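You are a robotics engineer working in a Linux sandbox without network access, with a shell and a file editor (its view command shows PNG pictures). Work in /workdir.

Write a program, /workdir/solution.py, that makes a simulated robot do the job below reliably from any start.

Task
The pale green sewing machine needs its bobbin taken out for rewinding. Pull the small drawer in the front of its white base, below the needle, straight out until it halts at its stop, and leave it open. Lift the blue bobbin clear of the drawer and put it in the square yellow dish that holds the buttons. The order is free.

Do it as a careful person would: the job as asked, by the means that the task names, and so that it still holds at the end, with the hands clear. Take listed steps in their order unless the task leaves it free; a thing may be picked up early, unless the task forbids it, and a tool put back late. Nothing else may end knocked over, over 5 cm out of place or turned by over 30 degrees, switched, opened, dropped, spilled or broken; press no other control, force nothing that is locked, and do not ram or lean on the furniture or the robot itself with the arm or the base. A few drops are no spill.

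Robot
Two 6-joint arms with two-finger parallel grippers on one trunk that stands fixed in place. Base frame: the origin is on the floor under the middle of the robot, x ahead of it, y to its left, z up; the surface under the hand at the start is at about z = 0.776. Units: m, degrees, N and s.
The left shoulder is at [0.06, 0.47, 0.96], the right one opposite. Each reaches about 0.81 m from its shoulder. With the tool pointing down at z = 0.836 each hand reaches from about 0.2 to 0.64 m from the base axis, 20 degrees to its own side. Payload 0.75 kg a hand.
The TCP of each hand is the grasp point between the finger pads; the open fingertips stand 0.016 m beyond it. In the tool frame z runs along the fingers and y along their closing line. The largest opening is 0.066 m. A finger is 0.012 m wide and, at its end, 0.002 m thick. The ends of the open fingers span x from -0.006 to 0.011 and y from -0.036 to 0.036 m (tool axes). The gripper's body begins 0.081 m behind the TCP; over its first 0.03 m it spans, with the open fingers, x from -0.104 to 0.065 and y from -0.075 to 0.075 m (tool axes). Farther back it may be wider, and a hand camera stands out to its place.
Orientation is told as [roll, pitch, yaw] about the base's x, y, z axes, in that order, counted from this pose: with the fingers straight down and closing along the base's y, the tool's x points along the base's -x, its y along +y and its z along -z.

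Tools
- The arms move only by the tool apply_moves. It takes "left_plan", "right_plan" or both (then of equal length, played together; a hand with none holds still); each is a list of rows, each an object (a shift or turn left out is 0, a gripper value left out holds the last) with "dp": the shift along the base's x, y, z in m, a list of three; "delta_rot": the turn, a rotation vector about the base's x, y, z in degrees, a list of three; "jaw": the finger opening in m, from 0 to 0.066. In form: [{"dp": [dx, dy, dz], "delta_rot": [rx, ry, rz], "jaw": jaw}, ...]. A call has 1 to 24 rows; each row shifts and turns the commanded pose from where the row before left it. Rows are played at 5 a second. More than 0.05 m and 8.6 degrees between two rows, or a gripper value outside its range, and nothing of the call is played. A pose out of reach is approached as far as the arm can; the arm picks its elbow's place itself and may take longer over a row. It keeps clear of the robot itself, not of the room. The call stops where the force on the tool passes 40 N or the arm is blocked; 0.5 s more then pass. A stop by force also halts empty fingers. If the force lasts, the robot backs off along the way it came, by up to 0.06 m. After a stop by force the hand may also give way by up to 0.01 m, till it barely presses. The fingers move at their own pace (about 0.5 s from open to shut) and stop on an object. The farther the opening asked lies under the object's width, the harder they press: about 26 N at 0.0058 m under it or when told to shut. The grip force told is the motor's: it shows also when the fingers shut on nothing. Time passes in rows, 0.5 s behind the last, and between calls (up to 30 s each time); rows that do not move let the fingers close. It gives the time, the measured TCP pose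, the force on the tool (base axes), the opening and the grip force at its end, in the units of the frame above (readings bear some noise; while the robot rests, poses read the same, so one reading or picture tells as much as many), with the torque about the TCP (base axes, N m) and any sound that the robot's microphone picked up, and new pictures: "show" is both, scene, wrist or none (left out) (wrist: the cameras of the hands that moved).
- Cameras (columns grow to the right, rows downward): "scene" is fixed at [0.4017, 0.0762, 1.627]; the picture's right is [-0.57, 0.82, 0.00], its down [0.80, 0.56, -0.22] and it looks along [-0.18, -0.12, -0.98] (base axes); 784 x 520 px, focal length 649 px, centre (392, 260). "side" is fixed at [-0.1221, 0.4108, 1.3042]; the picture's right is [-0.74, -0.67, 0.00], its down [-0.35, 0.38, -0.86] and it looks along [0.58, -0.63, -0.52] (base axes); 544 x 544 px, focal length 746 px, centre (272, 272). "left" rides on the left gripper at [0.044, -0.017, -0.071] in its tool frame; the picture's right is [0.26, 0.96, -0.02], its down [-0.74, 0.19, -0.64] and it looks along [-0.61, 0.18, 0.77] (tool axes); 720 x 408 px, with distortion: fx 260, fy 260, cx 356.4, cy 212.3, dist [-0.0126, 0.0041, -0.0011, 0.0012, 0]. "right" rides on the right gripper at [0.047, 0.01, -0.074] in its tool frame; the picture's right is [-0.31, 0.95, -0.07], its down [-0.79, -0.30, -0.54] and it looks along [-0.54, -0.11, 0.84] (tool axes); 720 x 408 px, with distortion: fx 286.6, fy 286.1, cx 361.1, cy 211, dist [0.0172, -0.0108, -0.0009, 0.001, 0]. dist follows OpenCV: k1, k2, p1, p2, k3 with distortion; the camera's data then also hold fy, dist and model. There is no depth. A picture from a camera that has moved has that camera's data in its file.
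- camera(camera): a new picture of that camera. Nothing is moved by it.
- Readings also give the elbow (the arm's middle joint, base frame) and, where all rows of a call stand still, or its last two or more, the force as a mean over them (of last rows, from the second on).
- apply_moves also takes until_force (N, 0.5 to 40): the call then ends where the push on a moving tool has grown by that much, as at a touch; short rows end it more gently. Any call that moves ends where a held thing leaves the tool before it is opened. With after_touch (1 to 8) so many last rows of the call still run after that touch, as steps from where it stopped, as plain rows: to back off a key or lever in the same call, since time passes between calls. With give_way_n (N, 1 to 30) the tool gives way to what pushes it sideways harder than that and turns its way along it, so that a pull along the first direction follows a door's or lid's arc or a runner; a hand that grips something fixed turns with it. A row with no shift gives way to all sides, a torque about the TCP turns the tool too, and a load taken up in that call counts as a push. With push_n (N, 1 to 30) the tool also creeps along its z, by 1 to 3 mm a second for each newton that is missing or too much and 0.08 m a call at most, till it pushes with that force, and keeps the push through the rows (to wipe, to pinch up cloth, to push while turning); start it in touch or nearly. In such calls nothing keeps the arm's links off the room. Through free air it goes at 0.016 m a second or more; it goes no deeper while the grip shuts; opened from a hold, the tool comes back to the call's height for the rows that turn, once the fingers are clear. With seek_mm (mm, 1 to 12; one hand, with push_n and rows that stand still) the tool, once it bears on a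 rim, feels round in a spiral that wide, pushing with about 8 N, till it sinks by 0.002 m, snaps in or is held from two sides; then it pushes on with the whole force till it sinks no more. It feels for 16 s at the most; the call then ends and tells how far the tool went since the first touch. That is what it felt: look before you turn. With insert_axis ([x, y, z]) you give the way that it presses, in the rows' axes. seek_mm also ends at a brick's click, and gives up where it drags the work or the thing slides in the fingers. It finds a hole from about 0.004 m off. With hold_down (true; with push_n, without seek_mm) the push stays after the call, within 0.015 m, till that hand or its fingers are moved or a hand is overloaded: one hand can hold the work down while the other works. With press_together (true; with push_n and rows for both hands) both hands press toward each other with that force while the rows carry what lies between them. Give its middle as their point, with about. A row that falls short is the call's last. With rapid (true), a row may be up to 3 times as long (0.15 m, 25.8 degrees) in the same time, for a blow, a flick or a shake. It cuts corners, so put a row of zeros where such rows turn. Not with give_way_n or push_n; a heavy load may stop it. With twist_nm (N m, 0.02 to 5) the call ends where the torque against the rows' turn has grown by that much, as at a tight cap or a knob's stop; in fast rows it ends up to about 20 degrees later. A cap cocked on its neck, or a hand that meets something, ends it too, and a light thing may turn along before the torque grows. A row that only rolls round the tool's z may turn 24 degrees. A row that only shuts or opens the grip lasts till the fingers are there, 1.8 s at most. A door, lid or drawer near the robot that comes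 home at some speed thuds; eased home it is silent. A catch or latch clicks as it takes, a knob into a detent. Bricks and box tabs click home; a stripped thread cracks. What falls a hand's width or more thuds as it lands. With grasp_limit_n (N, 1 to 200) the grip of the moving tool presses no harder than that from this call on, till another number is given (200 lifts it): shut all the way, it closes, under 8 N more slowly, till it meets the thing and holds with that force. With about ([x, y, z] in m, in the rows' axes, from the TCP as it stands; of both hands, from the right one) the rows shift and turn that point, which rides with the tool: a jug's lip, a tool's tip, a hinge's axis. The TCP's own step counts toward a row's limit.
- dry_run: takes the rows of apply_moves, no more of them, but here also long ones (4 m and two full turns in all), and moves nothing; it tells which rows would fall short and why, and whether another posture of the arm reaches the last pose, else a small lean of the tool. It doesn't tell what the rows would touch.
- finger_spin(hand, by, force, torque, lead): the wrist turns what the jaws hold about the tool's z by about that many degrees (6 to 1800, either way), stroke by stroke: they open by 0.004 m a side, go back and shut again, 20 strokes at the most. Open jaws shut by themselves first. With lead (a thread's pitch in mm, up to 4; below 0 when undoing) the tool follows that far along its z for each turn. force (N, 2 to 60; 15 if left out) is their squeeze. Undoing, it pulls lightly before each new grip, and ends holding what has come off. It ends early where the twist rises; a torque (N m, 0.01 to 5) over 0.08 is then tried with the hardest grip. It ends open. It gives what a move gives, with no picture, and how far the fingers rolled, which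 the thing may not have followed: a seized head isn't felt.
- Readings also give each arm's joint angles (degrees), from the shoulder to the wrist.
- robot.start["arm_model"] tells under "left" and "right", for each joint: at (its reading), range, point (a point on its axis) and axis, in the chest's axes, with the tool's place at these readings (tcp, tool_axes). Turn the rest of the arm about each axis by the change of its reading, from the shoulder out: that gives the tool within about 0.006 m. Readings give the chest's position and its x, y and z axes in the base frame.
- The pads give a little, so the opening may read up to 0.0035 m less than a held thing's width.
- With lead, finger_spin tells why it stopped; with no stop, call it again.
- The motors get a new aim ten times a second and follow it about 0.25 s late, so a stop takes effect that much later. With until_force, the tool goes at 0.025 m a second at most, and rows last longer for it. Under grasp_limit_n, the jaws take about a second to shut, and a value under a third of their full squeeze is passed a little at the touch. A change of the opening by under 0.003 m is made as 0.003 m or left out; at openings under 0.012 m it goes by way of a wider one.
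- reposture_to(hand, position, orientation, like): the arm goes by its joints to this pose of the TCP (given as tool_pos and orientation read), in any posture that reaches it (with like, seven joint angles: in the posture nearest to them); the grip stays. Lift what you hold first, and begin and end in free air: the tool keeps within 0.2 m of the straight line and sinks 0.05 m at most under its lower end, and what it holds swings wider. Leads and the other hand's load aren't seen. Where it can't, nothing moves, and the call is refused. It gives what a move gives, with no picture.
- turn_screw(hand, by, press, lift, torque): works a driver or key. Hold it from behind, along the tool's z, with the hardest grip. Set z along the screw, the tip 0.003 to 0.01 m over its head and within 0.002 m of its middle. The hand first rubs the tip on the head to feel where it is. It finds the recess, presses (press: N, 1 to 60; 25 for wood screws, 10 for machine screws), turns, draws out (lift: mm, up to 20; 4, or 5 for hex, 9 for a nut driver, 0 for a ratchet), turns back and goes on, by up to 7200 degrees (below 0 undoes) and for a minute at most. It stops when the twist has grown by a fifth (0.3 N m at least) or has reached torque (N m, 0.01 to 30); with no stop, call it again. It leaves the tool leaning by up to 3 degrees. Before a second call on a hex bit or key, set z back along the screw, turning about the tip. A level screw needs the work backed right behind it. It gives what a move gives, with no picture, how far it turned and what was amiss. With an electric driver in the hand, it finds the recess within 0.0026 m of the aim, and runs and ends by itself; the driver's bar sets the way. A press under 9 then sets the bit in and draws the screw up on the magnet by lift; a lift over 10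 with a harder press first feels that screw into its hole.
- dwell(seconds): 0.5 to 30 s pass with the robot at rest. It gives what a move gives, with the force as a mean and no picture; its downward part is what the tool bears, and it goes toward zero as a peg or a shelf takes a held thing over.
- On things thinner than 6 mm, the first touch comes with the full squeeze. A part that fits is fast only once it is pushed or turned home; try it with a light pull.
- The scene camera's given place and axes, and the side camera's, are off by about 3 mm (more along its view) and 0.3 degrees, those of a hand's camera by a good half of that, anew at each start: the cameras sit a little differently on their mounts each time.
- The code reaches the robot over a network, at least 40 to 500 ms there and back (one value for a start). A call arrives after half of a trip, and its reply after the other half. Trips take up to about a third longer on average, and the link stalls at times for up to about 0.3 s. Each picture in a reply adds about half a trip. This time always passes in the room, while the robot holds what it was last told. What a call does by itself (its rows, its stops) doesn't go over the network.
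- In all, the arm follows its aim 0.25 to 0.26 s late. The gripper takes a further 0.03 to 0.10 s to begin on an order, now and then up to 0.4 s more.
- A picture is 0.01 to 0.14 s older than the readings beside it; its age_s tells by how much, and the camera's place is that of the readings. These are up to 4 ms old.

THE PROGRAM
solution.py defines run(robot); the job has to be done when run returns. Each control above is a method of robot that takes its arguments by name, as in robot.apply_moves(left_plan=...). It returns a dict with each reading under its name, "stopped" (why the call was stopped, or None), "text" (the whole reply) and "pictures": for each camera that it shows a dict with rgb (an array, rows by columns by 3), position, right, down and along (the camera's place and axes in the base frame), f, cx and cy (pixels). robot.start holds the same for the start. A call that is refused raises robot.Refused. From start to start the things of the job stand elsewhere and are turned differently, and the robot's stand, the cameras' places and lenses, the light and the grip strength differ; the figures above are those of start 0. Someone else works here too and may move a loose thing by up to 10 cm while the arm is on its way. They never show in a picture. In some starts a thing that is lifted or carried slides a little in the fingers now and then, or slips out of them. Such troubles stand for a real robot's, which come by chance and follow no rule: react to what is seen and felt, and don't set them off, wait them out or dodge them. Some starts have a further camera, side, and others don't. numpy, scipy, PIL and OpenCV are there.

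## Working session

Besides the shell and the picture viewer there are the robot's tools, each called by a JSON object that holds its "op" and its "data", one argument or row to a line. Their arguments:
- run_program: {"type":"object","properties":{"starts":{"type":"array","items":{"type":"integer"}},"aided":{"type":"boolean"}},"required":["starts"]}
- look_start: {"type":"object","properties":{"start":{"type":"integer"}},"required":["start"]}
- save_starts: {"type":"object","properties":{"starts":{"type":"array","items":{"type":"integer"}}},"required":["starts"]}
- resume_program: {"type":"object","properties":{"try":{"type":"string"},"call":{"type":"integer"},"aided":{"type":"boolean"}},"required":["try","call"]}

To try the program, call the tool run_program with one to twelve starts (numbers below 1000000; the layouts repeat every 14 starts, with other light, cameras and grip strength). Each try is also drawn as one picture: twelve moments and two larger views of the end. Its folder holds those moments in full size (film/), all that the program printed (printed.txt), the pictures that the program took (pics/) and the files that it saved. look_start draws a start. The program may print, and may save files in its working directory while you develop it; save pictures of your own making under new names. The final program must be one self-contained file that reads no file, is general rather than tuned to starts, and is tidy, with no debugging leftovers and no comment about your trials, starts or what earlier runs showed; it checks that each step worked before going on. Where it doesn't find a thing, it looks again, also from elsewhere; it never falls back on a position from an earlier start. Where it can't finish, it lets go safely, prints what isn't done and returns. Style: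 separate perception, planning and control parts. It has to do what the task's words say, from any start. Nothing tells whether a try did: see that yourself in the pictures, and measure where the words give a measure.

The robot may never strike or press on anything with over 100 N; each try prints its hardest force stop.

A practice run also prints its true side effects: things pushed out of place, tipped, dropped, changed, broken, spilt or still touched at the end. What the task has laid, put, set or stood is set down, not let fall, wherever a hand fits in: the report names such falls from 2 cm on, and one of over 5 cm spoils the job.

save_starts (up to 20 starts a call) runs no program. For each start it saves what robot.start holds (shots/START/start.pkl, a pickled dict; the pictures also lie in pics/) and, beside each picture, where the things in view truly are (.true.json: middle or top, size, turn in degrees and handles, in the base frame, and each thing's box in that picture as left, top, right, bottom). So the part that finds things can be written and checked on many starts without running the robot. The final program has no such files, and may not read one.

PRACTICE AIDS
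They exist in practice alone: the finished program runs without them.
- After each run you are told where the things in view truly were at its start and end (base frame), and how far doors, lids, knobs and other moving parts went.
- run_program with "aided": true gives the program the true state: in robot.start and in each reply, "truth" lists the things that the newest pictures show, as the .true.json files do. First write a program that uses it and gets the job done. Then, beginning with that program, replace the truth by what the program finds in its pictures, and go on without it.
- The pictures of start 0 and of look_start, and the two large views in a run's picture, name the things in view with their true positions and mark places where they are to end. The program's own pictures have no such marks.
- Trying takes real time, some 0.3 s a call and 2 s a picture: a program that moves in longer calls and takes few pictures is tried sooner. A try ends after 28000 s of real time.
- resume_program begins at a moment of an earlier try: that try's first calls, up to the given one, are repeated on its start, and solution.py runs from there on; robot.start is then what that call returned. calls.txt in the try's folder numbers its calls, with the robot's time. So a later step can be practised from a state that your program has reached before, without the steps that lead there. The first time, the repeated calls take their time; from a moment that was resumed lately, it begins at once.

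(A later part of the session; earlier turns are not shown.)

```bash
cd /workdir && ls dev dev/src && wc -l dev/src/*.py && cat dev/src/00_head.py dev/src/10_view.py dev/src/20_machine.py
```

```text
dev:
a.png
b.png
ba.py
ba2.py
blue.pkl
build.sh
col.py
crop.py
ds.py
ed.py
exp.py
fing.py
fr.py
fr2.py
fr3.py
job_data.py
job_t1.py
kin.py
lag.pkl
lag.py
lagfit.py
lg.sh
mk_blue.py
mk_set.py
mont.py
ov.py
ov2.py
ov3.py
rec.py
rv.py
set.pkl
sol.py
src
sum.sh
t_blue.py
t_bob.py
t_bob2.py
t_bob3.py
t_dcol.py
t_dish.py
t_dish2.py
t_loc.py
t_plan.py
t_reg.py
t_tray.py
tmp.py
tmp2.py
tr.py
v1.py
zoom.py

dev/src:
00_head.py
10_view.py
20_machine.py
30_dish.py
40_bobbin.py
50_kin.py
60_plan.py
70_arm.py
80_job.py
  201 dev/src/00_head.py
  225 dev/src/10_view.py
  188 dev/src/20_machine.py
  118 dev/src/30_dish.py
  176 dev/src/40_bobbin.py
  157 dev/src/50_kin.py
  276 dev/src/60_plan.py
  246 dev/src/70_arm.py
  487 dev/src/80_job.py
 2074 total
"""Opens the sewing machine's bobbin drawer and puts the blue bobbin into the button dish.

Parts: geometry and shapes, perception, planning, control, and the job itself.
Lengths are in metres and angles in radians. Unless named otherwise, places are in the
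machine frame: its origin lies on the table under the middle of the drawer's opening,
x runs into the machine, y to the left and z up.
"""
import itertools
from dataclasses import dataclass

import cv2
import numpy as np
from scipy.spatial.transform import Rotation

MM = 1e-3
DEG = np.pi / 180
UP = np.array([0.0, 0.0, 1.0])
OUTWARD = np.array([-1.0, 0.0, 0.0])
POINTING_DOWN = np.diag([-1.0, 1.0, -1.0])


class Trouble(Exception):
    """A step did not work out; weight tells how much that counts toward giving up."""
    weight = 1


class Stopped(Trouble):
    """The robot broke off a move."""


class NotFound(Trouble):
    """A whole search came to nothing."""
    weight = 6


# --------------------------------------------------------------------------------------
# Geometry and shapes
# --------------------------------------------------------------------------------------

def mm(*values):
    return np.array(values, float) * MM


def unit(v):
    return v / np.maximum(np.linalg.norm(v, axis=-1, keepdims=True), 1e-12)


def turn(vector):
    """Rotation matrix of a rotation vector."""
    return cv2.Rodrigues(np.asarray(vector, float))[0]


def turn_vector(matrix):
    return Rotation.from_matrix(matrix).as_rotvec()


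def pose(position, rotation=None):
    result = np.eye(4)
    result[:3, 3] = position
    if rotation is not None:
        result[:3, :3] = rotation
    return result


def inverse(frame):
    return pose(-frame[:3, :3].T @ frame[:3, 3], frame[:3, :3].T)


def apply(frame, points):
    return np.asarray(points) @ frame[:3, :3].T + frame[:3, 3]


def shifted(frame, offset):
    return pose(frame[:3, 3] + offset, frame[:3, :3])


def nudged(frame, step):
    """The frame shifted by step[:3] and turned about its own origin by step[3:6]."""
    return pose(frame[:3, 3] + step[:3], turn(step[3:6]) @ frame[:3, :3])


def difference(to, start):
    """The step that nudges start into to."""
    return np.r_[to[:3, 3] - start[:3, 3], turn_vector(to[:3, :3] @ start[:3, :3].T)]


def grid(*axes):
    return np.stack(np.meshgrid(*axes, indexing="ij"), -1).reshape(-1, len(axes))


def circle(count):
    angles = np.arange(count) * 2 * np.pi / count
    return np.c_[np.cos(angles), np.sin(angles), np.zeros(count)]


def box_distance(points, box):
    """Signed distance of points from a box given by its low and high corner."""
    beyond = np.maximum(box[0] - points, points - box[1])
    return np.linalg.norm(np.maximum(beyond, 0), axis=-1) + np.minimum(beyond.max(-1), 0)


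def walls(outside, inside):
    """The four walls of an open box."""
    boxes = []
    for axis, end in itertools.product((0, 1), repeat=2):
        boxes.append(outside.copy())
        boxes[-1][1 - end, axis] = inside[end, axis]
    return boxes


def hidden(eye, points, boxes):
    """Whether one of the boxes stands between the eye and each point."""
    ray = eye - points
    ray = np.where(np.abs(ray) < 1e-9, 1e-9, ray)
    blocked = np.zeros(ray.shape[:-1], bool)
    for low, high in boxes:
        a, b = (low - points) / ray, (high - points) / ray
        enter, leave = np.minimum(a, b).max(-1), np.maximum(a, b).min(-1)
        blocked |= (enter < leave) & (leave > 0) & (enter < 1)
    return blocked


TABLE_HEIGHT = 0.776
WORK_AREA = mm((-240, -560), (240, 480))
BASE = mm((0, -334.5, 0), (190, 85.3, 59.5))
COLUMN = mm((40, -332, 59), (162, -220, 245))
BEAM = mm((58, -332, 165), (142, 40, 258))
HEAD = mm((58, -35, 130), (138, 40, 258))
FITTINGS = [
    mm((38, -90, 175), (60, -60, 205)),       # tension knob
    mm((76, -12, 59), (122, 14, 132)),        # needle and presser foot
    mm((98, 12, 118), (124, 82, 132)),        # presser lever
    mm((20, -312, 80), (42, -228, 118)),      # start button and power switch
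    mm((58, -362, 168), (144, -330, 252)),    # hand wheel
    mm((68, -290, 255), (142, 20, 305)),      # winder, spool ring and thread guide
]
MACHINE = [BASE, COLUMN, BEAM, HEAD]
BASE_ROUNDING = 2.0 * MM
MOUTH = mm((0, -31, 10), (0, 31, 46.9))

DRAWER_TRAVEL = 55 * MM
PLATE = mm((-4.3, -29.2, 10.3), (-1.1, 29.2, 44.5))
PLATE_ROUNDING = 0.8 * MM
HANDLE = mm((-26.4, -22.4, 21.7), (-4.3, 22.4, 26.6))
HANDLE_BEND = 10 * MM
TRAY = mm((-1.1, -27.2, 13), (65.5, 27.2, 22.7))
TRAY_INSIDE = mm((1.5, -24.7, 15.2), (63, 24.7, 22.7))
DRAWER_SPACE = mm((-80, -30, 10), (0, 30, 45))

BOBBIN_RADIUS = 9.6 * MM
BOBBIN_HEIGHT = 11.6 * MM
BUTTON_HEIGHT = 4 * MM
DISH_SIDE = 111 * MM
DISH_HEIGHT = 20 * MM
DISH_FLOOR = 3.5 * MM
DISH_WALL = 5 * MM

JAW_OPEN = 66 * MM
TIP = mm(3.7, 0, 15.6)
PAD = mm(3.4, 0, 10.1)
TRUNK = mm((-300, -650, 0), (205, 650, 900))  # in the robot's base frame


def hand_hulls(jaw):
    """Corner points of the convex pieces of both fingers, in the tool frame."""
    def piece(side, *backs):
        return finger_points(side, jaw, *grid(mm(*backs), [0, 1], [0, 1]).T)
    return [hull for side in (-1, 1) for hull in
            (piece(side, 0, 62), np.vstack([finger_knuckle(side, jaw), piece(side, 62, 72)]))]


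def drawn(box, extension):
    """A part of the drawer when that is pulled out by extension."""
    return box - [extension, 0, 0]


def finger_points(side, jaw, back, across, outward):
    """Points of one wedge-shaped finger in the tool frame.

    back is the distance from its end; across (0 to 1) runs over its width toward the
    camera, and outward (0 to 1) from its gripping face to its back.
    """
    back, across, outward = np.broadcast_arrays(back, across, outward)
    far, near = -1.14 * MM - 0.353 * back, 8.59 * MM + 0.205 * back
    inner, outer = -0.11 * MM + 0.096 * back, 2.15 * MM + 0.427 * back
    return np.stack([far + across * (near - far),
                     side * (jaw / 2 + inner + outward * (outer - inner)), TIP[2] - back], -1)


def finger_knuckle(side, jaw):
    """Points on the round bulge at a finger's root, in the tool frame."""
    ring = circle(12)[:, [0, 2, 1]] * 10 * MM + mm(21, 0, -43)
    return np.vstack([ring + [0, side * (jaw / 2 + y), 0] for y in mm(4, 30)])


HAND_BLOCKS = [
    mm((-26, -66, -84), (28, 66, -50)),       # finger carriages
    mm((-36, -75, -111), (36, 75, -78)),      # rail
    mm((-114, -27, -150), (-20, 27, -81)),    # bracket on the far side
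    mm((-38, -38, -225), (38, 38, -105)),     # wrist
]


# --------------------------------------------------------------------------------------
# Perception: pictures and edge fitting
# --------------------------------------------------------------------------------------

def log_ratio(rgb, a, b):
    return np.log((rgb[..., a] + 10) / (rgb[..., b] + 10))


def lightness(rgb):
    return np.log(rgb.mean(-1) + 10)


def darkness(rgb):
    return -0.5 * np.log(np.minimum(rgb.max(-1), 130) + 25)


def warmth(rgb):
    return log_ratio(rgb, 0, 2)


def greyness(rgb):
    return -np.maximum(warmth(rgb), 0)


def paleness(rgb):
    return 0.5 * lightness(rgb) + greyness(rgb)


def greenness(rgb):
    return 2.5 * np.maximum(log_ratio(rgb, 1, 0), -0.25) + 0.15 * lightness(rgb)


def yellowness(rgb):
    red, green, blue = np.moveaxis(rgb, -1, 0)
    return (2 * np.minimum(red, green) - red - blue) / (0.5 * red + 40)


def blueness(rgb):
    return np.log((rgb[..., 2] + 10) / (np.maximum(rgb[..., 0], 0.8 * rgb[..., 1]) + 10))


def ramp(value, low, high):
    return np.clip((value - low) / (high - low), 0, 1)


def surest(findings):
    return max(filter(None, findings), key=lambda finding: finding.certainty, default=None)


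def camera_pose(picture):
    """The camera's given pose in the robot's base frame."""
    axes = np.array([picture["right"], picture["down"], picture["along"]], float).T
    return pose(picture["position"], Rotation.from_matrix(axes).as_matrix())


class View:
    """An undistorted picture with the pose of its camera."""

    def __init__(self, picture, frame):
        self.frame = frame
        self.focal = np.array([picture["f"], picture.get("fy") or picture["f"]], float)
        self.centre = np.array([picture["cx"], picture["cy"]], float) - 0.5
        rgb = np.asarray(picture["rgb"], np.float32)
        self.free = np.ones(rgb.shape[:2], np.float32)
        if picture.get("dist") is not None:
            matrix = np.diag([*self.focal, 1.0])
            matrix[:2, 2] = self.centre
            dist = np.asarray(picture["dist"], float)
            rgb, self.free = (cv2.undistort(image, matrix, dist) for image in (rgb, self.free))
        self.rgb = cv2.GaussianBlur(rgb, (0, 0), 0.7)

    @property
    def eye(self):
        return self.frame[:3, 3]

    def project(self, points, frame=None):
        frame = self.frame if frame is None else frame
        local = (points - frame[:3, 3]) @ frame[:3, :3]
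        return self.centre + self.focal * local[..., :2] / np.maximum(local[..., 2:], 1e-4)

    def on_level(self, pixels, height):
        """Where the pixels' rays meet a level plane."""
        flat = (np.asarray(pixels, float) - self.centre) / self.focal
        ray = np.concatenate([flat, np.ones_like(flat[..., :1])], -1) @ self.frame[:3, :3].T
        return self.eye + ray * (height - self.eye[2]) / np.minimum(ray[..., 2:], -1e-3)

    @staticmethod
    def lookup(image, pixels):
        """The image's values at these pixels, zero outside it."""
        flat = np.clip(pixels.reshape(-1, 2), -9, 9000).astype(np.float32)
        padded = np.zeros((len(flat) // 1024 + 1, 1024, 2), np.float32)
        padded.reshape(-1, 2)[:len(flat)] = flat
        values = cv2.remap(image, padded, None, cv2.INTER_LINEAR)
        values = values.reshape(-1, *image.shape[2:])[:len(flat)]
        return values.reshape(pixels.shape[:-1] + image.shape[2:])

    def shows(self, pixels):
        return self.lookup(self.free, pixels) > 0.99

    def colours(self, points):
        """The colours at these points, and whether the picture shows them."""
        pixels = self.project(points)
        return self.lookup(self.rgb, pixels), self.shows(pixels)

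    def mask_out(self, points, frame=None):
        """Leaves the convex shape spanned by the points out of all further work."""
        pixels = np.clip(self.project(points, frame), -3000, 3000)
        hull = cv2.convexHull(pixels.round().astype(np.int32))
        cv2.fillConvexPoly(self.free, hull, 0)
        cv2.polylines(self.free, [hull], True, 0, 5)


@dataclass
class Edge:
    """Points on an outline; channel falls across it in the direction of outward."""
    points: np.ndarray
    along: np.ndarray
    outward: np.ndarray
    channel: object
    part: str = ""

    def __post_init__(self):
        self.points, self.along, self.outward = np.broadcast_arrays(
            self.points, self.along, self.outward)

    def only(self, kept):
        return Edge(self.points[kept], self.along[kept], self.outward[kept], self.channel, self.part)


class Outline:
    """Edges gathered into arrays, to be matched with a view."""

    def __init__(self, edges):
        self.points, self.along, self.outward = (
            np.vstack([getattr(e, name) for e in edges]) for name in ("points", "along", "outward"))
        counts = [len(e.points) for e in edges]
        self.channels = list(dict.fromkeys(e.channel for e in edges))
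        self.channel = np.repeat([self.channels.index(e.channel) for e in edges], counts)
        self.part = np.repeat([e.part for e in edges], counts)

    def normals(self, view, frame=None):
        """Unit vectors in the picture that cross the edges outward."""
        pixels = view.project(self.points, frame)
        along = unit(view.project(self.points + 1e-4 * self.along, frame) - pixels)
        normals = along[:, ::-1] * [-1, 1]
        outward = view.project(self.points + 1e-4 * self.outward, frame) - pixels
        return normals * np.sign((normals * outward).sum(1, keepdims=True))

    def values(self, colours):
        """Each edge point's own channel, for colours indexed by edge point first."""
        result = np.zeros(colours.shape[:-1], np.float32)
        for index, channel in enumerate(self.channels):
            result[self.channel == index] = channel(colours[self.channel == index])
        return result

    def match(self, view, pixels, normals, reach):
        """Seeks each edge point within reach pixels; gives places, which found, which shown."""
        offsets = np.arange(-reach - 4, reach + 4.01, 0.5)
        line = pixels[:, None] + offsets[:, None] * normals[:, None]
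        along = (normals[:, ::-1] * [-1, 1])[:, None]
        profile = np.mean([view.lookup(view.rgb, line + k * along) for k in (-1.5, 0, 1.5)], 0)
        shown = view.shows(line)
        usable = shown[:, 2:-14] & shown[:, 14:-2] & shown[:, 8:-8]
        value = self.values(profile)
        fall = (value[:, 5:-11] - value[:, 11:-5]) * usable
        nearness = 1 - 0.5 * (offsets[8:-8] / reach) ** 2
        peak = np.pad((fall[:, 1:-1] >= fall[:, :-2]) & (fall[:, 1:-1] >= fall[:, 2:]),
                      ((0, 0), (1, 1)))
        best = (np.minimum(fall, 0.3) * nearness * peak).argmax(1)
        rows = np.arange(len(pixels))
        found = (fall[rows, best] > 0.07) & peak[rows, best]
        local = profile[rows[:, None], best[:, None] + np.arange(2, 15)]
        contrast = local[:, 10] - local[:, 2]
        slope = np.einsum("nkc,nc->nk", local[:, 2:] - local[:, :-2], contrast)
        weight = np.maximum(slope - 0.5 * slope[:, 2:-2].max(1, keepdims=True), 0) + 1e-9
        fine = (weight * np.arange(-5, 6)).sum(1) / weight.sum(1) * 0.5
        places = pixels + (offsets[8:-8][best] + fine)[:, None] * normals
        return places, found, usable[:, usable.shape[1] // 2]

    def fit(self, view, pixels_of, start, spread, reaches, frame=None, tolerance=1.2):
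        """Fits the parameters of pixels_of, expected within spread of zero, to the view.

        Gives the parameters, which points then lie on an edge, and which are shown.
        """
        normals = self.normals(view, frame)
        x = np.asarray(start, float) / spread
        for reach in reaches:
            pixels = pixels_of(x * spread)
            places, found, shown = self.match(view, pixels, normals, reach)
            slopes = np.stack([((pixels_of((x + 1e-3 * axis) * spread) - pixels) * normals).sum(1)
                               for axis in np.eye(len(x))], 1) * 1e3
            for _ in range(5):
                miss = ((places - pixels_of(x * spread)) * normals).sum(1)
                weight = found / (1 + (miss / (0.3 * reach)) ** 2) ** 2 * min(1, 3 / reach)
                x = x + np.linalg.solve(slopes.T @ (slopes * weight[:, None]) + np.eye(len(x)),
                                        slopes.T @ (weight * miss) - x)
        return x * spread, found & shown & (np.abs(miss) < tolerance), shown

    def support(self, view, pixels, normals, gap):
        """How well each of many placings (points by placings by 2) agrees with the view."""
        inner, outer = pixels - gap * normals[:, None], pixels + gap * normals[:, None]
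        fall = self.values(view.lookup(view.rgb, inner)) - self.values(view.lookup(view.rgb, outer))
        return np.where(view.shows(inner) & view.shows(outer), ramp(fall, 0.03, 0.25), 0.3)


def calibrate_mount(picture, tool, jaw):
    """A hand camera's pose in the tool frame, corrected by the outline of the open fingers."""
    mount = inverse(tool) @ camera_pose(picture)
    edges = []
    back = np.arange(4, 38, 1.5) * MM
    for side in (-1, 1):
        middle = finger_points(side, jaw, 20 * MM, 0.6, 0.3)
        for points in (finger_points(side, jaw, back, 1, 1), finger_points(side, jaw, back, 0, 0),
                       finger_points(side, jaw, 0, np.linspace(0.2, 0.8, 10), 0)):
            along = unit(points[-1] - points[0])
            outward = points[0] - middle
            edges.append(Edge(points, along, unit(outward - along * (outward @ along)), darkness))
    outline, view = Outline(edges), View(picture, mount)
    spread = np.r_[mm(1.8, 1.8, 1.8), np.full(3, 0.17 * DEG)] * 2
    step, on_edge, shown = outline.fit(
        view, lambda x: view.project(outline.points, nudged(mount, x)), np.zeros(6), spread,
        (22, 14, 8, 4, 2.5, 2.5))
    return nudged(mount, step) if on_edge.sum() > 0.5 * shown.sum() else mount


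# --------------------------------------------------------------------------------------
# Perception: the machine and its drawer
# --------------------------------------------------------------------------------------

def line_edge(eye, a, b, outward, channel, part, rounding=0.0, pitch=0.014):
    """A straight edge sampled about evenly as seen from the eye; a rounded one by its axis."""
    along = unit(b - a)
    dense = np.linspace(a, b, 400)
    seen_length = np.cumsum(np.linalg.norm(np.diff(unit(dense - eye), axis=0), axis=1))
    count = max(int(seen_length[-1] / pitch), 1)
    points = dense[np.searchsorted(seen_length, (np.arange(count) + 0.5) / count * seen_length[-1])]
    across = unit(np.cross(along, a - eye))
    across = across * np.sign(across @ outward)
    return Edge(points + rounding * across, along, across, channel, part)


def box_silhouette(eye, box, rounding, channel, part, pitch):
    core = box + np.array([[rounding], [-rounding]])
    edges = []
    for axis, i, j in ((0, 1, 2), (1, 2, 0), (2, 0, 1)):
        for end_i, end_j in itertools.product((0, 1), repeat=2):
            a, outward = core[0].copy(), np.zeros(3)
            a[i], a[j] = core[end_i, i], core[end_j, j]
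            outward[i], outward[j] = 2 * end_i - 1, 2 * end_j - 1
            facing = (eye - a) * outward > rounding
            if facing[i] != facing[j]:
                b = a.copy()
                b[axis] = core[1, axis]
                edges.append(line_edge(eye, a, b, outward, channel, part, rounding, pitch))
    return edges


def handle_silhouette(eye, box):
    """Both sides of the bent wire that fills the box."""
    radius = (box[1, 2] - box[0, 2]) / 2
    corner = np.array([box[0, 0] + radius, box[1, 1] - radius, box[:, 2].mean()])
    bend = corner + HANDLE_BEND * (circle(16)[4:9] + [1, -1, 0])
    half = np.vstack([np.linspace([box[1, 0], *corner[1:]], bend[0], 8)[2:-1], bend,
                      np.linspace(bend[-1], corner * [1, 0, 1], 7)[1:-1]])
    wire = np.vstack([half, half[::-1] * [1, -1, 1]])
    along = unit(np.gradient(wire, axis=0))
    across = unit(np.cross(along, wire - eye))
    return [Edge(wire + side * radius * across, along, side * across, paleness, "handle")
            for side in (-1, 1)]


def unhidden(eye, edges, boxes, margin, against_table=False):
    """The edges without the points behind a box, and if asked also those in front of one."""
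    boxes = [box + np.array([[-margin], [margin]]) for box in boxes]
    depth = 3.0 if against_table else 1.0
    return [edge.only(~hidden(eye, eye + depth * (edge.points - eye), boxes)) for edge in edges]


def machine_outline(eye, extension, pitch=0.014):
    """The edges of the base and of the drawer that can be seen from the eye."""
    plate, handle, tray = (drawn(box, extension) for box in (PLATE, HANDLE, TRAY))
    margin = 0.012 * np.linalg.norm(eye)
    edges = unhidden(eye, box_silhouette(eye, BASE, BASE_ROUNDING, paleness, "base", pitch * 1.5),
                     [COLUMN, BEAM, HEAD, *FITTINGS, plate, handle, tray], margin)
    edges += unhidden(eye, box_silhouette(eye, plate, PLATE_ROUNDING, greenness, "plate", pitch),
                      [handle, BASE + [[2 * margin], [0]], HEAD], margin)
    if -eye[0] > 0.3 * eye[2]:
        lintel = line_edge(eye, MOUTH[1] * [1, -0.9, 1], MOUTH[1] * [1, 0.9, 1], -UP, lightness,
                           "base", pitch=pitch)
        edges += unhidden(eye, [lintel], [plate], 0.8 * margin)
    if np.linalg.norm(eye) < 0.3:
        rims = [line_edge(eye, np.array([tray[0, 0], y, tray[1, 2]]),
                          np.array([tray[1, 0], y, tray[1, 2]]), np.array([0, y, 0]), greyness,
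                          "tray", pitch=pitch) for y in tray[:, 1]]
        edges += unhidden(eye, rims + handle_silhouette(eye, handle), [BASE, plate], margin,
                          against_table=True)
    return Outline(edges)


class MachineSearch:
    """Scores placings of the pale machine on the wooden table in one view."""

    def __init__(self, view):
        def filled(box, *counts):
            return grid(*(np.linspace(low + 12 * MM, high - 12 * MM, count)
                          for low, high, count in zip(*box, counts)))
        self.view = view
        self.white = grid(mm(10, 28), np.arange(-320, 81, 26) * MM, mm(55))
        self.green = np.vstack([filled(COLUMN, 2, 2, 4), filled(BEAM, 2, 7, 2)])
        self.rest = np.vstack([filled(BASE, 3, 7, 2), grid(mm(-25), mm(-15, -5, 5, 15), mm(24))])
        self.table = np.vstack([grid(mm(-18, -50), np.arange(-350, 111, 20) * MM, [0]),
                                grid(np.arange(0, 191, 20) * MM, mm(-354, 104, 130), [0]),
                                grid(mm(215), np.arange(-350, 111, 40) * MM, [0])])
        coloured = np.maximum(ramp(warmth(view.rgb), 0.3, 0.42), ramp(warmth(view.rgb), -0.25, -0.4))
        pale = (1 - coloured) * ramp(view.rgb.mean(-1), 70, 120)
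        green = np.clip(log_ratio(view.rgb, 1, 0), -0.2, 0.2)
        self.maps = cv2.GaussianBlur(
            (np.dstack([pale, coloured, pale * green]) * view.free[..., None]).astype(np.float32),
            (0, 0), 2)

    def score(self, frames):
        def read(points):
            placed = points @ frames[:, :3, :3].transpose(0, 2, 1) + frames[:, None, :3, 3]
            return self.view.lookup(self.maps, self.view.project(placed)).sum(1).T
        eye = apply(inverse(frames[len(frames) // 2]), self.view.eye)
        white, green = read(self.white), read(self.green)
        body = white + green + read(self.rest)
        table = read(self.table[~hidden(eye, self.table, MACHINE)])
        tint = green[2] / (green[0] + 1) - white[2] / (white[0] + 1)
        return (body[0] - 3 * body[1] + table[1] - 2 * table[0]
                + 2 * ramp(tint, 0, 0.08) * np.minimum(white[0], green[0]))


def locate_machine(views):
    """The machine's frame from views whose poses are in the base frame, or None."""
    searches = [MachineSearch(view) for view in views]

    def frame_of(x):
        return pose(x[:3], turn(UP * x[3]))

    def best_near(centre, offsets):
        candidates = centre + offsets
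        frames = np.tile(np.eye(4), (len(candidates), 1, 1))
        frames[:, :3, 3] = candidates[:, :3]
        frames[:, :3, :3] = Rotation.from_rotvec(candidates[:, 3:] * UP).as_matrix()
        score = sum(search.score(frames) for search in searches)
        return score.max(), candidates[score.argmax()]

    def fit_edges(view, guess):
        outline = machine_outline(apply(inverse(frame_of(guess)), view.eye), 0.0, pitch=0.005)
        step, on_edge, _ = outline.fit(
            view, lambda x: view.project(apply(frame_of(guess + x), outline.points)), np.zeros(4),
            np.r_[mm(20, 20, 6), 4 * DEG], (24, 18, 13, 9, 6, 4, 3, 3),
            inverse(frame_of(guess)) @ view.frame)
        return guess + step, on_edge.sum()

    steps = mm(-50, -25, 0, 25, 50)
    coarse = grid(steps, steps, [0], np.arange(-32, 33, 8) * DEG)
    fine = grid(np.arange(-18, 19, 6) * MM, np.arange(-30, 31, 6) * MM, [0],
                np.arange(-6, 7, 2) * DEG)
    cells = grid(np.arange(0.3, 0.7, 0.125), np.arange(-0.625, 0.88, 0.125), [TABLE_HEIGHT], [0])
    rough = sorted((best_near(cell, coarse) for cell in cells), key=lambda r: -r[0])[:4]
    score, guess = max((best_near(x, fine) for _, x in rough), key=lambda r: r[0])
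    fits, counts = zip(*(fit_edges(view, guess) for view in views))
    if score < 50 or max(counts) < 25:
        return None
    return frame_of(np.average(fits, 0, np.square(counts)))


def register(view, extensions, spread):
    """Fits a hand camera's pose and the drawer's extension to the machine in the view.

    spread holds how far the camera's place, its turn and the nearest of the extensions may
    be off. Corrects the view's pose and gives the extension, or None if the drawer isn't seen.
    """
    spreads = np.repeat(spread, (3, 3, 1))
    expected = view.frame
    radius = 2.2 * view.focal[0] * np.hypot(spread[1], spread[0] / np.linalg.norm(view.eye))
    shifts = grid(*[np.arange(-(radius // 4), radius // 4 + 1) * 4] * 2)

    def rough_steps(extension):
        outline = machine_outline(expected[:3, 3], extension)
        pixels, normals = view.project(outline.points, expected), outline.normals(view, expected)
        score = np.where(outline.part == "plate", 2, 1) @ outline.support(
            view, pixels[:, None] + shifts, normals, 4)
        for _ in range(3):
            shift = shifts[score.argmax()]
            score[np.linalg.norm(shifts - shift, axis=1) < 14] = 0
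            yield np.r_[0, 0, 0, expected[:3, :3] @ [shift[1], -shift[0], 0] / view.focal[0], 0]

    def fit(extension, step):
        for reaches in ((16, 11, 7, 5), (4, 2.5, 2.5)):
            camera = nudged(expected, step)
            outline = machine_outline(camera[:3, 3], extension + step[6])
            sliding = outline.part != "base"
            points = outline.points - np.outer(sliding, OUTWARD * step[6])
            step, on_edge, shown = outline.fit(
                view, lambda x: view.project(points + np.outer(sliding, OUTWARD * x[6]),
                                             nudged(expected, x)),
                step, spreads / 2, reaches, camera)
        share = min(on_edge.sum() / max(shown.sum(), 60),
                    on_edge[sliding].sum() / max(shown[sliding].sum(), 40))
        return share * on_edge.sum(), share, step, extension + step[6]

    _, share, step, extension = max((fit(e, step) for e in extensions for step in rough_steps(e)),
                                    key=lambda result: result[0])
    view.quality = share
    if share < 0.55:
        return None
    view.frame = nudged(expected, step)
    return extension
```

```bash
cd /workdir && cat dev/src/30_dish.py dev/src/40_bobbin.py dev/src/50_kin.py
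```

```text
# --------------------------------------------------------------------------------------
# Perception: the dish
# --------------------------------------------------------------------------------------

@dataclass
class Dish:
    frame: np.ndarray
    side: float
    certainty: float = 0.0
    free_spot: np.ndarray = None

    @property
    def middle(self):
        return self.frame[:3, 3]

    def walls(self):
        """Its four walls as boxes in its own frame."""
        outside = np.array([[-self.side / 2] * 2 + [0], [self.side / 2] * 2 + [DISH_HEIGHT]])
        return walls(outside, outside + [[DISH_WALL], [-DISH_WALL]])

    def holds(self, points):
        return np.abs(apply(inverse(self.frame), points)[..., :2]).max(-1) < self.side / 2


def spot_dish(view):
    """The placing of the dish on the table that best explains the yellow in the view."""
    cell = 4 * MM
    xs, ys = (np.arange(low, high, cell) for low, high in WORK_AREA.T)
    places = grid(xs, ys, [0]).reshape(len(xs), len(ys), 3)

    def from_above(points):
        colours, shown = view.colours(points)
        shown[shown] = ~hidden(view.eye, points[shown], MACHINE + [DRAWER_SPACE])
        yellow = np.maximum(yellowness(colours), 0) * ramp(warmth(colours), 0.3, 0.5)
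        return np.float32(np.dstack([yellow, shown]))

    def at(offset, image):
        shift = np.array([[1, 0, -offset[1] / cell], [0, 1, -offset[0] / cell]])
        return cv2.warpAffine(image, shift, image.shape[1::-1])

    def evidence(image, outward):
        """For a wall at each place: its support, whether it shows, its yellow and the square."""
        inner, outer = at(outward * -6 * MM, image), at(outward * 6 * MM, image)
        yellow, shown = inner[..., :1], inner[..., 1:] + outer[..., 1:] > 1.9
        edge = ramp(yellow - outer[..., :1], 0.04, 0.16) * ramp(yellow, 0.08, 0.18)
        return np.dstack([edge - 0.35, shown, yellow, yellow ** 2]) * shown

    def best_placing(yaw, side, evidences):
        support, shown, yellow, square = np.moveaxis(sum(
            at(side * (outward / 2 + share * np.cross(UP, outward)), image)
            for outward, image in evidences for share in np.linspace(-0.4, 0.4, 8)) / 8, -1, 0)
        uneven = np.sqrt(np.maximum(square * shown / (yellow ** 2 + 1e-6) - 1, 0))
        score = support * ramp(uneven, 0.7, 0.15)
        return Dish(pose(places.reshape(-1, 3)[score.argmax()], turn(UP * yaw)), side, score.max())

    foot, rim = from_above(places), from_above(places + UP * DISH_HEIGHT)
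    spots = []
    for yaw in np.arange(0, 90, 9) * DEG:
        evidences = [(outward, np.where((view.eye - places) @ outward[:, None] > 0,
                                        evidence(foot, outward), evidence(rim, outward)))
                     for outward in circle(4) @ turn(UP * yaw).T]
        spots += [best_placing(yaw, DISH_SIDE * scale, evidences) for scale in (0.92, 1, 1.08)]
    return surest(spots)


def fit_dish(view, dish, known):
    """Fits the dish's place, turn and size to its outline, or gives None if that doesn't fit."""
    edges = []
    shares = np.linspace(-0.42, 0.42, 25)
    for outward in circle(4) @ dish.frame[:3, :3].T:
        along = np.cross(UP, outward)
        foot = dish.middle + dish.side * (outward / 2 + np.outer(shares, along))
        height = 0 if outward @ (view.eye - foot[0]) > 0 else DISH_HEIGHT
        edges.append(Edge(foot + UP * height, along, outward, yellowness))
    outline = Outline(edges)
    side, doubt = (known.side, 0.012) if known else (DISH_SIDE, 0.04)
    local = apply(inverse(dish.frame), outline.points) * [side / dish.side, side / dish.side, 1]
    zoom = max(0.8 * MM * view.focal[0] / np.linalg.norm(view.eye - dish.middle), 1)

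    def frame_of(x):
        return nudged(dish.frame, np.r_[x[:3], UP * x[3]])

    x, on_edge, shown = outline.fit(
        view, lambda x: view.project(apply(frame_of(x), local * (1 + x[4]))),
        np.r_[0, 0, 0, 0, dish.side / side - 1], np.r_[mm(8, 8, 1), 6 * DEG, doubt / 4],
        zoom * np.array([14, 10, 7, 5, 4]), tolerance=2.5 * zoom)
    shown &= ~hidden(view.eye, outline.points, MACHINE + [DRAWER_SPACE])
    each_way = (on_edge & shown).reshape(2, 2, -1).sum((0, 2))
    if each_way.sum() < max(0.7 * shown.sum(), 25 if each_way.min() >= 4 else 36):
        return None
    return Dish(frame_of(x), side * (1 + x[4]), on_edge.mean())


def find_dish(view, known=None):
    """The yellow dish with things in it, with a free place on its floor, or None.

    An earlier finding, if known, tells its size and where it may still be.
    """
    rough = spot_dish(view)
    dish = surest(fit_dish(view, guess, known) for guess in (known, rough) if guess)
    if dish is None or rough.certainty < 0.55:
        return None
    steps = np.arange(-38, 39) * MM
    local = grid(steps, steps, [DISH_FLOOR]).reshape(len(steps), -1, 3)
    colours, shown = view.colours(apply(dish.frame, local + UP * BUTTON_HEIGHT / 2))
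    if shown.mean() < 0.3:
        return None
    yellow = yellowness(colours)
    taken = shown & (yellow < 0.4 * np.percentile(yellow[shown], 70))
    if not 0.02 < taken[shown].mean() < 0.6:
        return None
    room = np.minimum(cv2.distanceTransform(np.uint8(~taken), cv2.DIST_L2, 5) * MM, 18 * MM)
    off_middle = np.linalg.norm(local[..., :2], axis=-1)
    merit = np.where(off_middle < 30 * MM, room - 0.4 * off_middle, -1)
    dish.free_spot = apply(dish.frame, local.reshape(-1, 3)[merit.argmax()])
    return dish


# --------------------------------------------------------------------------------------
# Perception: the scene as a whole, and the bobbin in it
# --------------------------------------------------------------------------------------

@dataclass
class Scene:
    """What is known of the workplace; frame is the machine's in the robot's base frame."""
    frame: np.ndarray
    extension: float = 0.0
    dish: Dish = None

    def in_tray(self, points):
        low, high = drawn(TRAY, self.extension)[:, :2]
        return ((points[..., :2] > low) & (points[..., :2] < np.minimum(high, [0, 1]))).all(-1)

    def in_dish(self, points):
        return self.dish.holds(points) if self.dish else np.zeros(points.shape[:-1], bool)

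    def floor(self, points):
        """The height of what a thing at these places rests on."""
        return np.select([self.in_tray(points), self.in_dish(points)],
                         [TRAY_INSIDE[0, 2], DISH_FLOOR], 0.0)

    def drawer(self):
        """The boxes that make up the drawer's front and walls."""
        return [drawn(box, self.extension) for box in [PLATE] + walls(TRAY, TRAY_INSIDE)]

    def screens(self):
        """The boxes that block a view."""
        return MACHINE + self.drawer()

    def wall_distance(self, points):
        """How far the points are from the drawer's walls."""
        return np.min([box_distance(points, box) for box in self.drawer()], 0)

    def relief(self, points):
        """The height of whatever stands at these places."""
        solids = [(points, box) for box in [BASE, drawn(HANDLE, self.extension)] + self.drawer()]
        if self.dish:
            local = apply(inverse(self.dish.frame), points)
            solids += [(local, box) for box in self.dish.walls()]
        return np.max([self.floor(points)] + [
            box[1, 2] * (box_distance(places[..., :2], box[:, :2]) < 0) for places, box in solids], 0)


@dataclass
class Bobbin:
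    middle: np.ndarray
    axis: np.ndarray
    certainty: float = 0.0

    @property
    def upright(self):
        return self.axis[2] > 0.5


def masked_mean(values, mask):
    """Means over the last axis, which fade where the mask leaves less than half of it."""
    return (values * mask).mean(-1) / np.maximum(mask.mean(-1), 0.5)


def filled_mean(values, mask, filling):
    """Means over the last axis, with the filling in place of what the mask leaves out."""
    return np.where(mask, values, filling).mean(-1)


class Placings:
    """Places and axes that the bobbin might have, to be compared with a view."""

    FACE = UP * BOBBIN_HEIGHT / 2
    ARC = circle(20)[[-3, -2, -1, 0, 1, 2, 3]] * 8.8 * MM

    def __init__(self, view, scene, middles, axes):
        self.view, self.scene, self.middles = view, scene, middles
        sight = unit(view.eye - middles)
        self.facing = (sight * axes).sum(1)
        axes = axes * np.where(self.facing < 0, -1, 1)[:, None]
        sideways = unit(np.cross(axes, sight))
        self.frames = np.stack([np.cross(sideways, axes), sideways, axes], 1)

    def colours(self, points):
        colours, shown = self.view.colours(points)
        return colours, shown & ~hidden(self.view.eye, points, self.scene.screens())

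    def read(self, *local):
        """The colours at points whose x and z face the camera, and which of them are shown."""
        return self.colours(self.middles[:, None] + np.vstack(local) @ self.frames)

    def blue(self, *local, least=0.1):
        """How blue the view is at those points, from 0 to 1, and which of them are shown."""
        colours, shown = self.read(*local)
        return ramp(blueness(colours), least, least + 0.25), shown

    def thread(self):
        return masked_mean(*self.blue(*(self.ARC + self.FACE * share for share in (-0.6, 0, 0.5))))

    def clutter(self):
        """For placings on the bare table, the share of their surroundings that isn't wood."""
        behind = self.view.on_level(self.view.project(self.middles), 0)
        colours, shown = self.colours(behind[:, None] + circle(16) * 19 * MM)
        bare = ~self.scene.in_tray(self.middles) & ~self.scene.in_dish(self.middles)
        return bare * masked_mean(ramp(warmth(colours), 0.35, 0.2), shown)

    def lying_likeness(self):
        """Looks for a band of blue thread of just the bobbin's size."""
        ends = filled_mean(*self.blue(*(self.ARC[2:5] + self.FACE * end for end in (-1.05, 1.05))), 0.7)
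        sides = filled_mean(*self.blue(grid([0], mm(-12, 12), mm(-3, 0, 3))), 0.3)
        return self.thread() - 1.5 * ends - sides - 1.8 * self.clutter() - 0.25

    def standing_likeness(self, needs_thread):
        """Looks for a bored grey flange, and for the thread if that must show or is asked for."""
        bore, bore_shown = self.read(circle(6) * 1.6 * MM + self.FACE)
        collar, collar_shown = self.read(circle(16) * 4.2 * MM + self.FACE)
        flange, flange_shown = self.read(circle(12) * 7.8 * MM + self.FACE)
        depth = np.where(collar_shown, lightness(collar) - lightness(bore).mean(1, keepdims=True), 2)
        depth = depth.min(1) * bore_shown.all(1) * (collar_shown.mean(1) > 0.6)
        grey = masked_mean(ramp(np.abs(warmth(flange)), 0.5, 0.3), flange_shown)
        bored = grey * (0.15 + 0.85 * np.tanh(np.maximum(depth, 0) / 0.3))
        thread_pixels = (np.sqrt(1 - self.facing ** 2 + 1e-9) * BOBBIN_HEIGHT * self.view.focal[0]
                         / np.linalg.norm(self.view.eye - self.middles, axis=1))
        thread_weight = 1.0 if needs_thread else 0.6 * ramp(thread_pixels, 4, 12)
        stray = filled_mean(*self.blue(circle(12) * 13 * MM + self.FACE * 1.5, circle(4)[1::2] * 13 * MM,
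                                       self.ARC * 1.35 - self.FACE * 1.7, least=0.25), 0.0)
        return bored * (1 - thread_weight * ramp(self.thread(), 0.45, 0.05)) - 1.5 * stray


def centred_on_bore(view, bobbin):
    """The standing bobbin, moved to the middle of the dark spot on its flange."""
    offsets = grid(*[np.arange(-4.5, 4.6, 0.5) * MM] * 2, [BOBBIN_HEIGHT / 2])
    radius = np.linalg.norm(offsets[:, :2], axis=1)
    offsets, collar = offsets[radius < 4.6 * MM], radius[radius < 4.6 * MM] > 3.8 * MM
    middle = bobbin.middle
    for _ in range(3):
        light = lightness(view.colours(middle + offsets)[0])
        weight = np.maximum(0.6 * np.median(light[collar]) + 0.4 * light.min() - light, 1e-9)
        middle = middle + np.average(offsets, 0, weight) * [1, 1, 0]
    return Bobbin(middle, UP, bobbin.certainty)


def find_bobbin_near(view, scene, place, radius, needs_thread=False, leeway=2 * MM):
    """The likeliest bobbin, standing or lying, within the radius of a place, or None."""
    def best(centre, offsets, axes):
        middles = np.repeat(centre * [1, 1, 0] + grid(offsets, offsets, [0]), len(axes), 0)
        axes = np.tile(axes, (len(offsets) ** 2, 1))
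        middles[:, 2] = scene.floor(middles) + np.where(axes[:, 2], BOBBIN_HEIGHT / 2, BOBBIN_RADIUS)
        placings = Placings(view, scene, middles, axes)
        likeness = placings.standing_likeness(needs_thread) if axes[0, 2] else placings.lying_likeness()
        cramped = np.where(axes[:, 2], BOBBIN_RADIUS, BOBBIN_HEIGHT / 2) - scene.wall_distance(middles)
        likeness -= ramp(cramped, leeway, leeway + 3 * MM)
        top = likeness.argmax()
        as_good = ((likeness > likeness[top] - 0.03) & (axes @ axes[top] > 0.8)
                   & (np.linalg.norm(middles - middles[top], axis=1) < 4 * MM))
        return Bobbin(middles[as_good].mean(0), unit(axes[as_good].mean(0)), likeness[top])

    fine = np.arange(-2, 2.1, 0.5) * MM
    standing = best(place, np.arange(-radius, radius, 1.2 * MM), UP[None])
    standing = centred_on_bore(view, best(standing.middle, fine, UP[None]))
    lying = best(place, np.arange(-radius, radius, 2.5 * MM), circle(16)[:8])
    lying = best(lying.middle, fine, [turn(UP * a * DEG) @ lying.axis for a in range(-18, 19, 4)])
    found = surest([standing, lying])
    return found if found.certainty > 0.35 else None


def suspect_bobbins(view, scene):
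    """What may be the bobbin among the blue patches of its size in the view, likeliest first."""
    unshown = np.pad(view.free[1:-1, 1:-1], 1) < 0.99
    _, _, stats, centres = cv2.connectedComponentsWithStats(
        np.uint8((blueness(view.rgb) > 0.3) | unshown))
    places = view.on_level(centres[1:], BOBBIN_HEIGHT / 2)
    sizes = np.sqrt(stats[1:, cv2.CC_STAT_AREA]) * np.linalg.norm(view.eye - places, axis=1)
    found = [find_bobbin_near(view, scene, place, 14 * MM, needs_thread=True)
             for place, size in zip(places, sizes / view.focal[0])
             if 3 * MM < size < 24 * MM and box_distance(place[:2], WORK_AREA) < 0]
    return sorted(filter(None, found), key=lambda bobbin: -bobbin.certainty)


# --------------------------------------------------------------------------------------
# Planning
# --------------------------------------------------------------------------------------

class Kinematics:
    """One arm in the base frame: waist, shoulder, elbow and a wrist of three crossing axes."""

    JOINTS = [0, 1, 3, 4, 5, 6]

    def __init__(self, start, hand):
        model = start["arm_model"][hand]
        chest = pose(start["chest position"], np.array(start["chest axes"], float).T)
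        self.home = np.radians(model["at"])[self.JOINTS]
        self.limits = np.radians(model["range"])[self.JOINTS]
        self.pivots = apply(chest, np.array(model["point"])[self.JOINTS])
        self.axes = unit(np.array(model["axis"])[self.JOINTS] @ chest[:3, :3].T)
        axes = Rotation.from_matrix(np.array(model["tool_axes"]).T).as_matrix()
        self.tool = chest @ pose(model["tcp"], axes)
        self.shoulder, elbow, self.wrist = self.pivots[[1, 2, 4]]
        self.upper, self.lower = (np.linalg.norm(elbow - end) for end in (self.shoulder, self.wrist))
        self.wrist_in_tool = apply(inverse(self.tool), self.wrist)

    def links(self, joints):
        """How each link has moved from its home pose."""
        moves = [np.eye(4)]
        for axis, pivot, angle in zip(self.axes, self.pivots, joints - self.home):
            rotation = turn(axis * angle)
            moves.append(moves[-1] @ pose(pivot - rotation @ pivot, rotation))
        return moves[1:]

    def forward(self, joints):
        return self.links(joints)[-1] @ self.tool

    def skeleton(self, joints):
        """Where shoulder, elbow and wrist are."""
        links = self.links(joints)
        return np.array([apply(links[i], self.pivots[i]) for i in (1, 2, 4)])

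    def _triangle(self, wrist):
        """Heading, rise of the upper arm, angle inside the elbow, and share of the full reach."""
        arm = wrist - self.shoulder
        stretch = np.linalg.norm(arm, axis=-1) / (self.upper + self.lower)
        length = np.clip(stretch, 0.1, 0.9999) * (self.upper + self.lower)
        rise = np.arctan2(arm[..., 2], np.hypot(arm[..., 0], arm[..., 1])) + np.arccos(
            (self.upper ** 2 + length ** 2 - self.lower ** 2) / (2 * self.upper * length))
        bend = np.arccos((self.upper ** 2 + self.lower ** 2 - length ** 2)
                         / (2 * self.upper * self.lower))
        return np.stack([np.arctan2(arm[..., 1], arm[..., 0]), rise, bend], -1), stretch

    def solve(self, tools):
        """Joint angles for an array of tool poses, and the share of the full reach they take."""
        rotations = tools[:, :3, :3]
        angles, stretch = self._triangle(tools[:, :3, 3] + rotations @ self.wrist_in_tool)
        raising = np.cross(self.wrist - self.shoulder, UP)
        signs = np.sign([self.axes[0] @ UP, self.axes[1] @ raising, self.axes[2] @ raising])
        change = (angles - self._triangle(self.wrist)[0]) * signs
        waist, shoulder, elbow = (Rotation.from_rotvec(change[:, i:i + 1] * self.axes[i])
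                                  for i in range(3))
        roll, bend, spin = self.axes[3:]
        bent = turn(bend * self.home[4])
        basis = np.array([roll, bend, np.cross(roll, bend)])
        rest = (waist * shoulder * elbow).inv().as_matrix() @ rotations @ self.tool[:3, :3].T @ bent
        wrist = Rotation.from_matrix(basis @ rest @ basis.T).as_euler("XYX")
        wrist = wrist * [1, 1, np.sign(spin @ bent @ roll)] + self.home[3:] * [1, 0, 1]
        return np.c_[self.home[:3] + change, (wrist + np.pi) % (2 * np.pi) - np.pi], stretch

    def within_limits(self, joints, margin):
        return ((joints > self.limits[:, 0] + margin) & (joints < self.limits[:, 1] - margin)).all(-1)


class Bearing:
    """Relates a hand's pose as its motors read it to its true pose in the machine frame."""

    def __init__(self, kinematics, machine):
        self.machine = machine
        self.wrist = pose(kinematics.wrist_in_tool)
        self.error = np.zeros(6)

    def true(self, read):
        return inverse(self.machine) @ nudged(read @ self.wrist, self.error) @ inverse(self.wrist)

    def read(self, true):
        """The readings that belong to one true pose or an array of them."""
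        wrists = self.machine @ true @ self.wrist
        wrists[..., :3, 3] -= self.error[:3]
        wrists[..., :3, :3] = turn(-self.error[3:]) @ wrists[..., :3, :3]
        return wrists @ inverse(self.wrist)

    def fix(self, true, read):
        self.error = difference(self.machine @ true @ self.wrist, read @ self.wrist)


def attitudes(headings, pitches, rolls):
    """Tool rotations for all combinations of the angles, given in degrees, and the angles.

    At zero the fingers point down and close along y. A positive pitch swings them about
    their closing line, away from the camera; a roll tips the closing line itself.
    """
    angles = grid(headings, pitches, rolls).astype(float)
    rotations = Rotation.from_euler("ZXY", angles[:, [0, 2, 1]] * [1, 1, -1], degrees=True)
    return rotations.as_matrix() @ POINTING_DOWN, angles.T


def placed(rotations, tool_point, place):
    """Tool poses with these rotations that bring a point of the tool to a place."""
    tools = np.tile(np.eye(4), (len(rotations), 1, 1))
    tools[:, :3, :3] = rotations
    tools[:, :3, 3] = place - rotations @ tool_point
    return tools


def raised(tools, height):
    return pose(UP * height) @ tools


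def carried(tools, cloud):
    """Where a cloud of tool points lies for each of the tool poses."""
    return cloud @ tools[:, :3, :3].transpose(0, 2, 1) + tools[:, None, :3, 3]


def turn_angles(tools, tool):
    """How far each of the poses is turned against another."""
    trace = np.einsum("nij,ij->n", tools[:, :3, :3], tool[:3, :3])
    return np.arccos(np.clip((trace - 1) / 2, -1, 1))


def finger_ends(jaw):
    return np.vstack([finger_points(side, jaw, 0, *grid([0, 1], [0, 1]).T) for side in (-1, 1)])


def finger_cloud(jaw):
    rim = np.array([(0, 0), (1, 0), (0, 0.5), (1, 0.5), (0, 1), (0.33, 1), (0.67, 1), (1, 1)])
    back = np.r_[np.arange(0, 15, 1.5), np.arange(15, 50, 2.5), 55, 62][:, None] * MM
    return np.vstack([points.reshape(-1, 3) for side in (-1, 1) for points in
                      (finger_points(side, jaw, back, *rim.T), finger_knuckle(side, jaw))])


def body_cloud(mount):
    blocks = HAND_BLOCKS + [mount[:3, 3] + mm((-8, -12, -22), (22, 12, 8))]
    clouds = [grid(*(np.linspace(low, high, int((high - low) / 0.026) + 2) for low, high in block.T))
              for block in blocks]
    return np.vstack([cloud[box_distance(cloud, block) > -1e-6]
                      for cloud, block in zip(clouds, blocks)])


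def gap_to(boxes, tools, cloud):
    """For each tool pose, the least distance (up to 3 cm) from the tool's cloud to the boxes."""
    points = carried(tools, cloud).astype(np.float32)
    gap = np.full(len(tools), 30 * MM)
    low, high = points.min(1), points.max(1)
    for box in boxes:
        near = np.maximum(box[0] - high, low - box[1]).max(1) < gap
        if near.any():
            gap[near] = np.minimum(gap[near], box_distance(points[near], np.float32(box)).min(1))
    return gap
```

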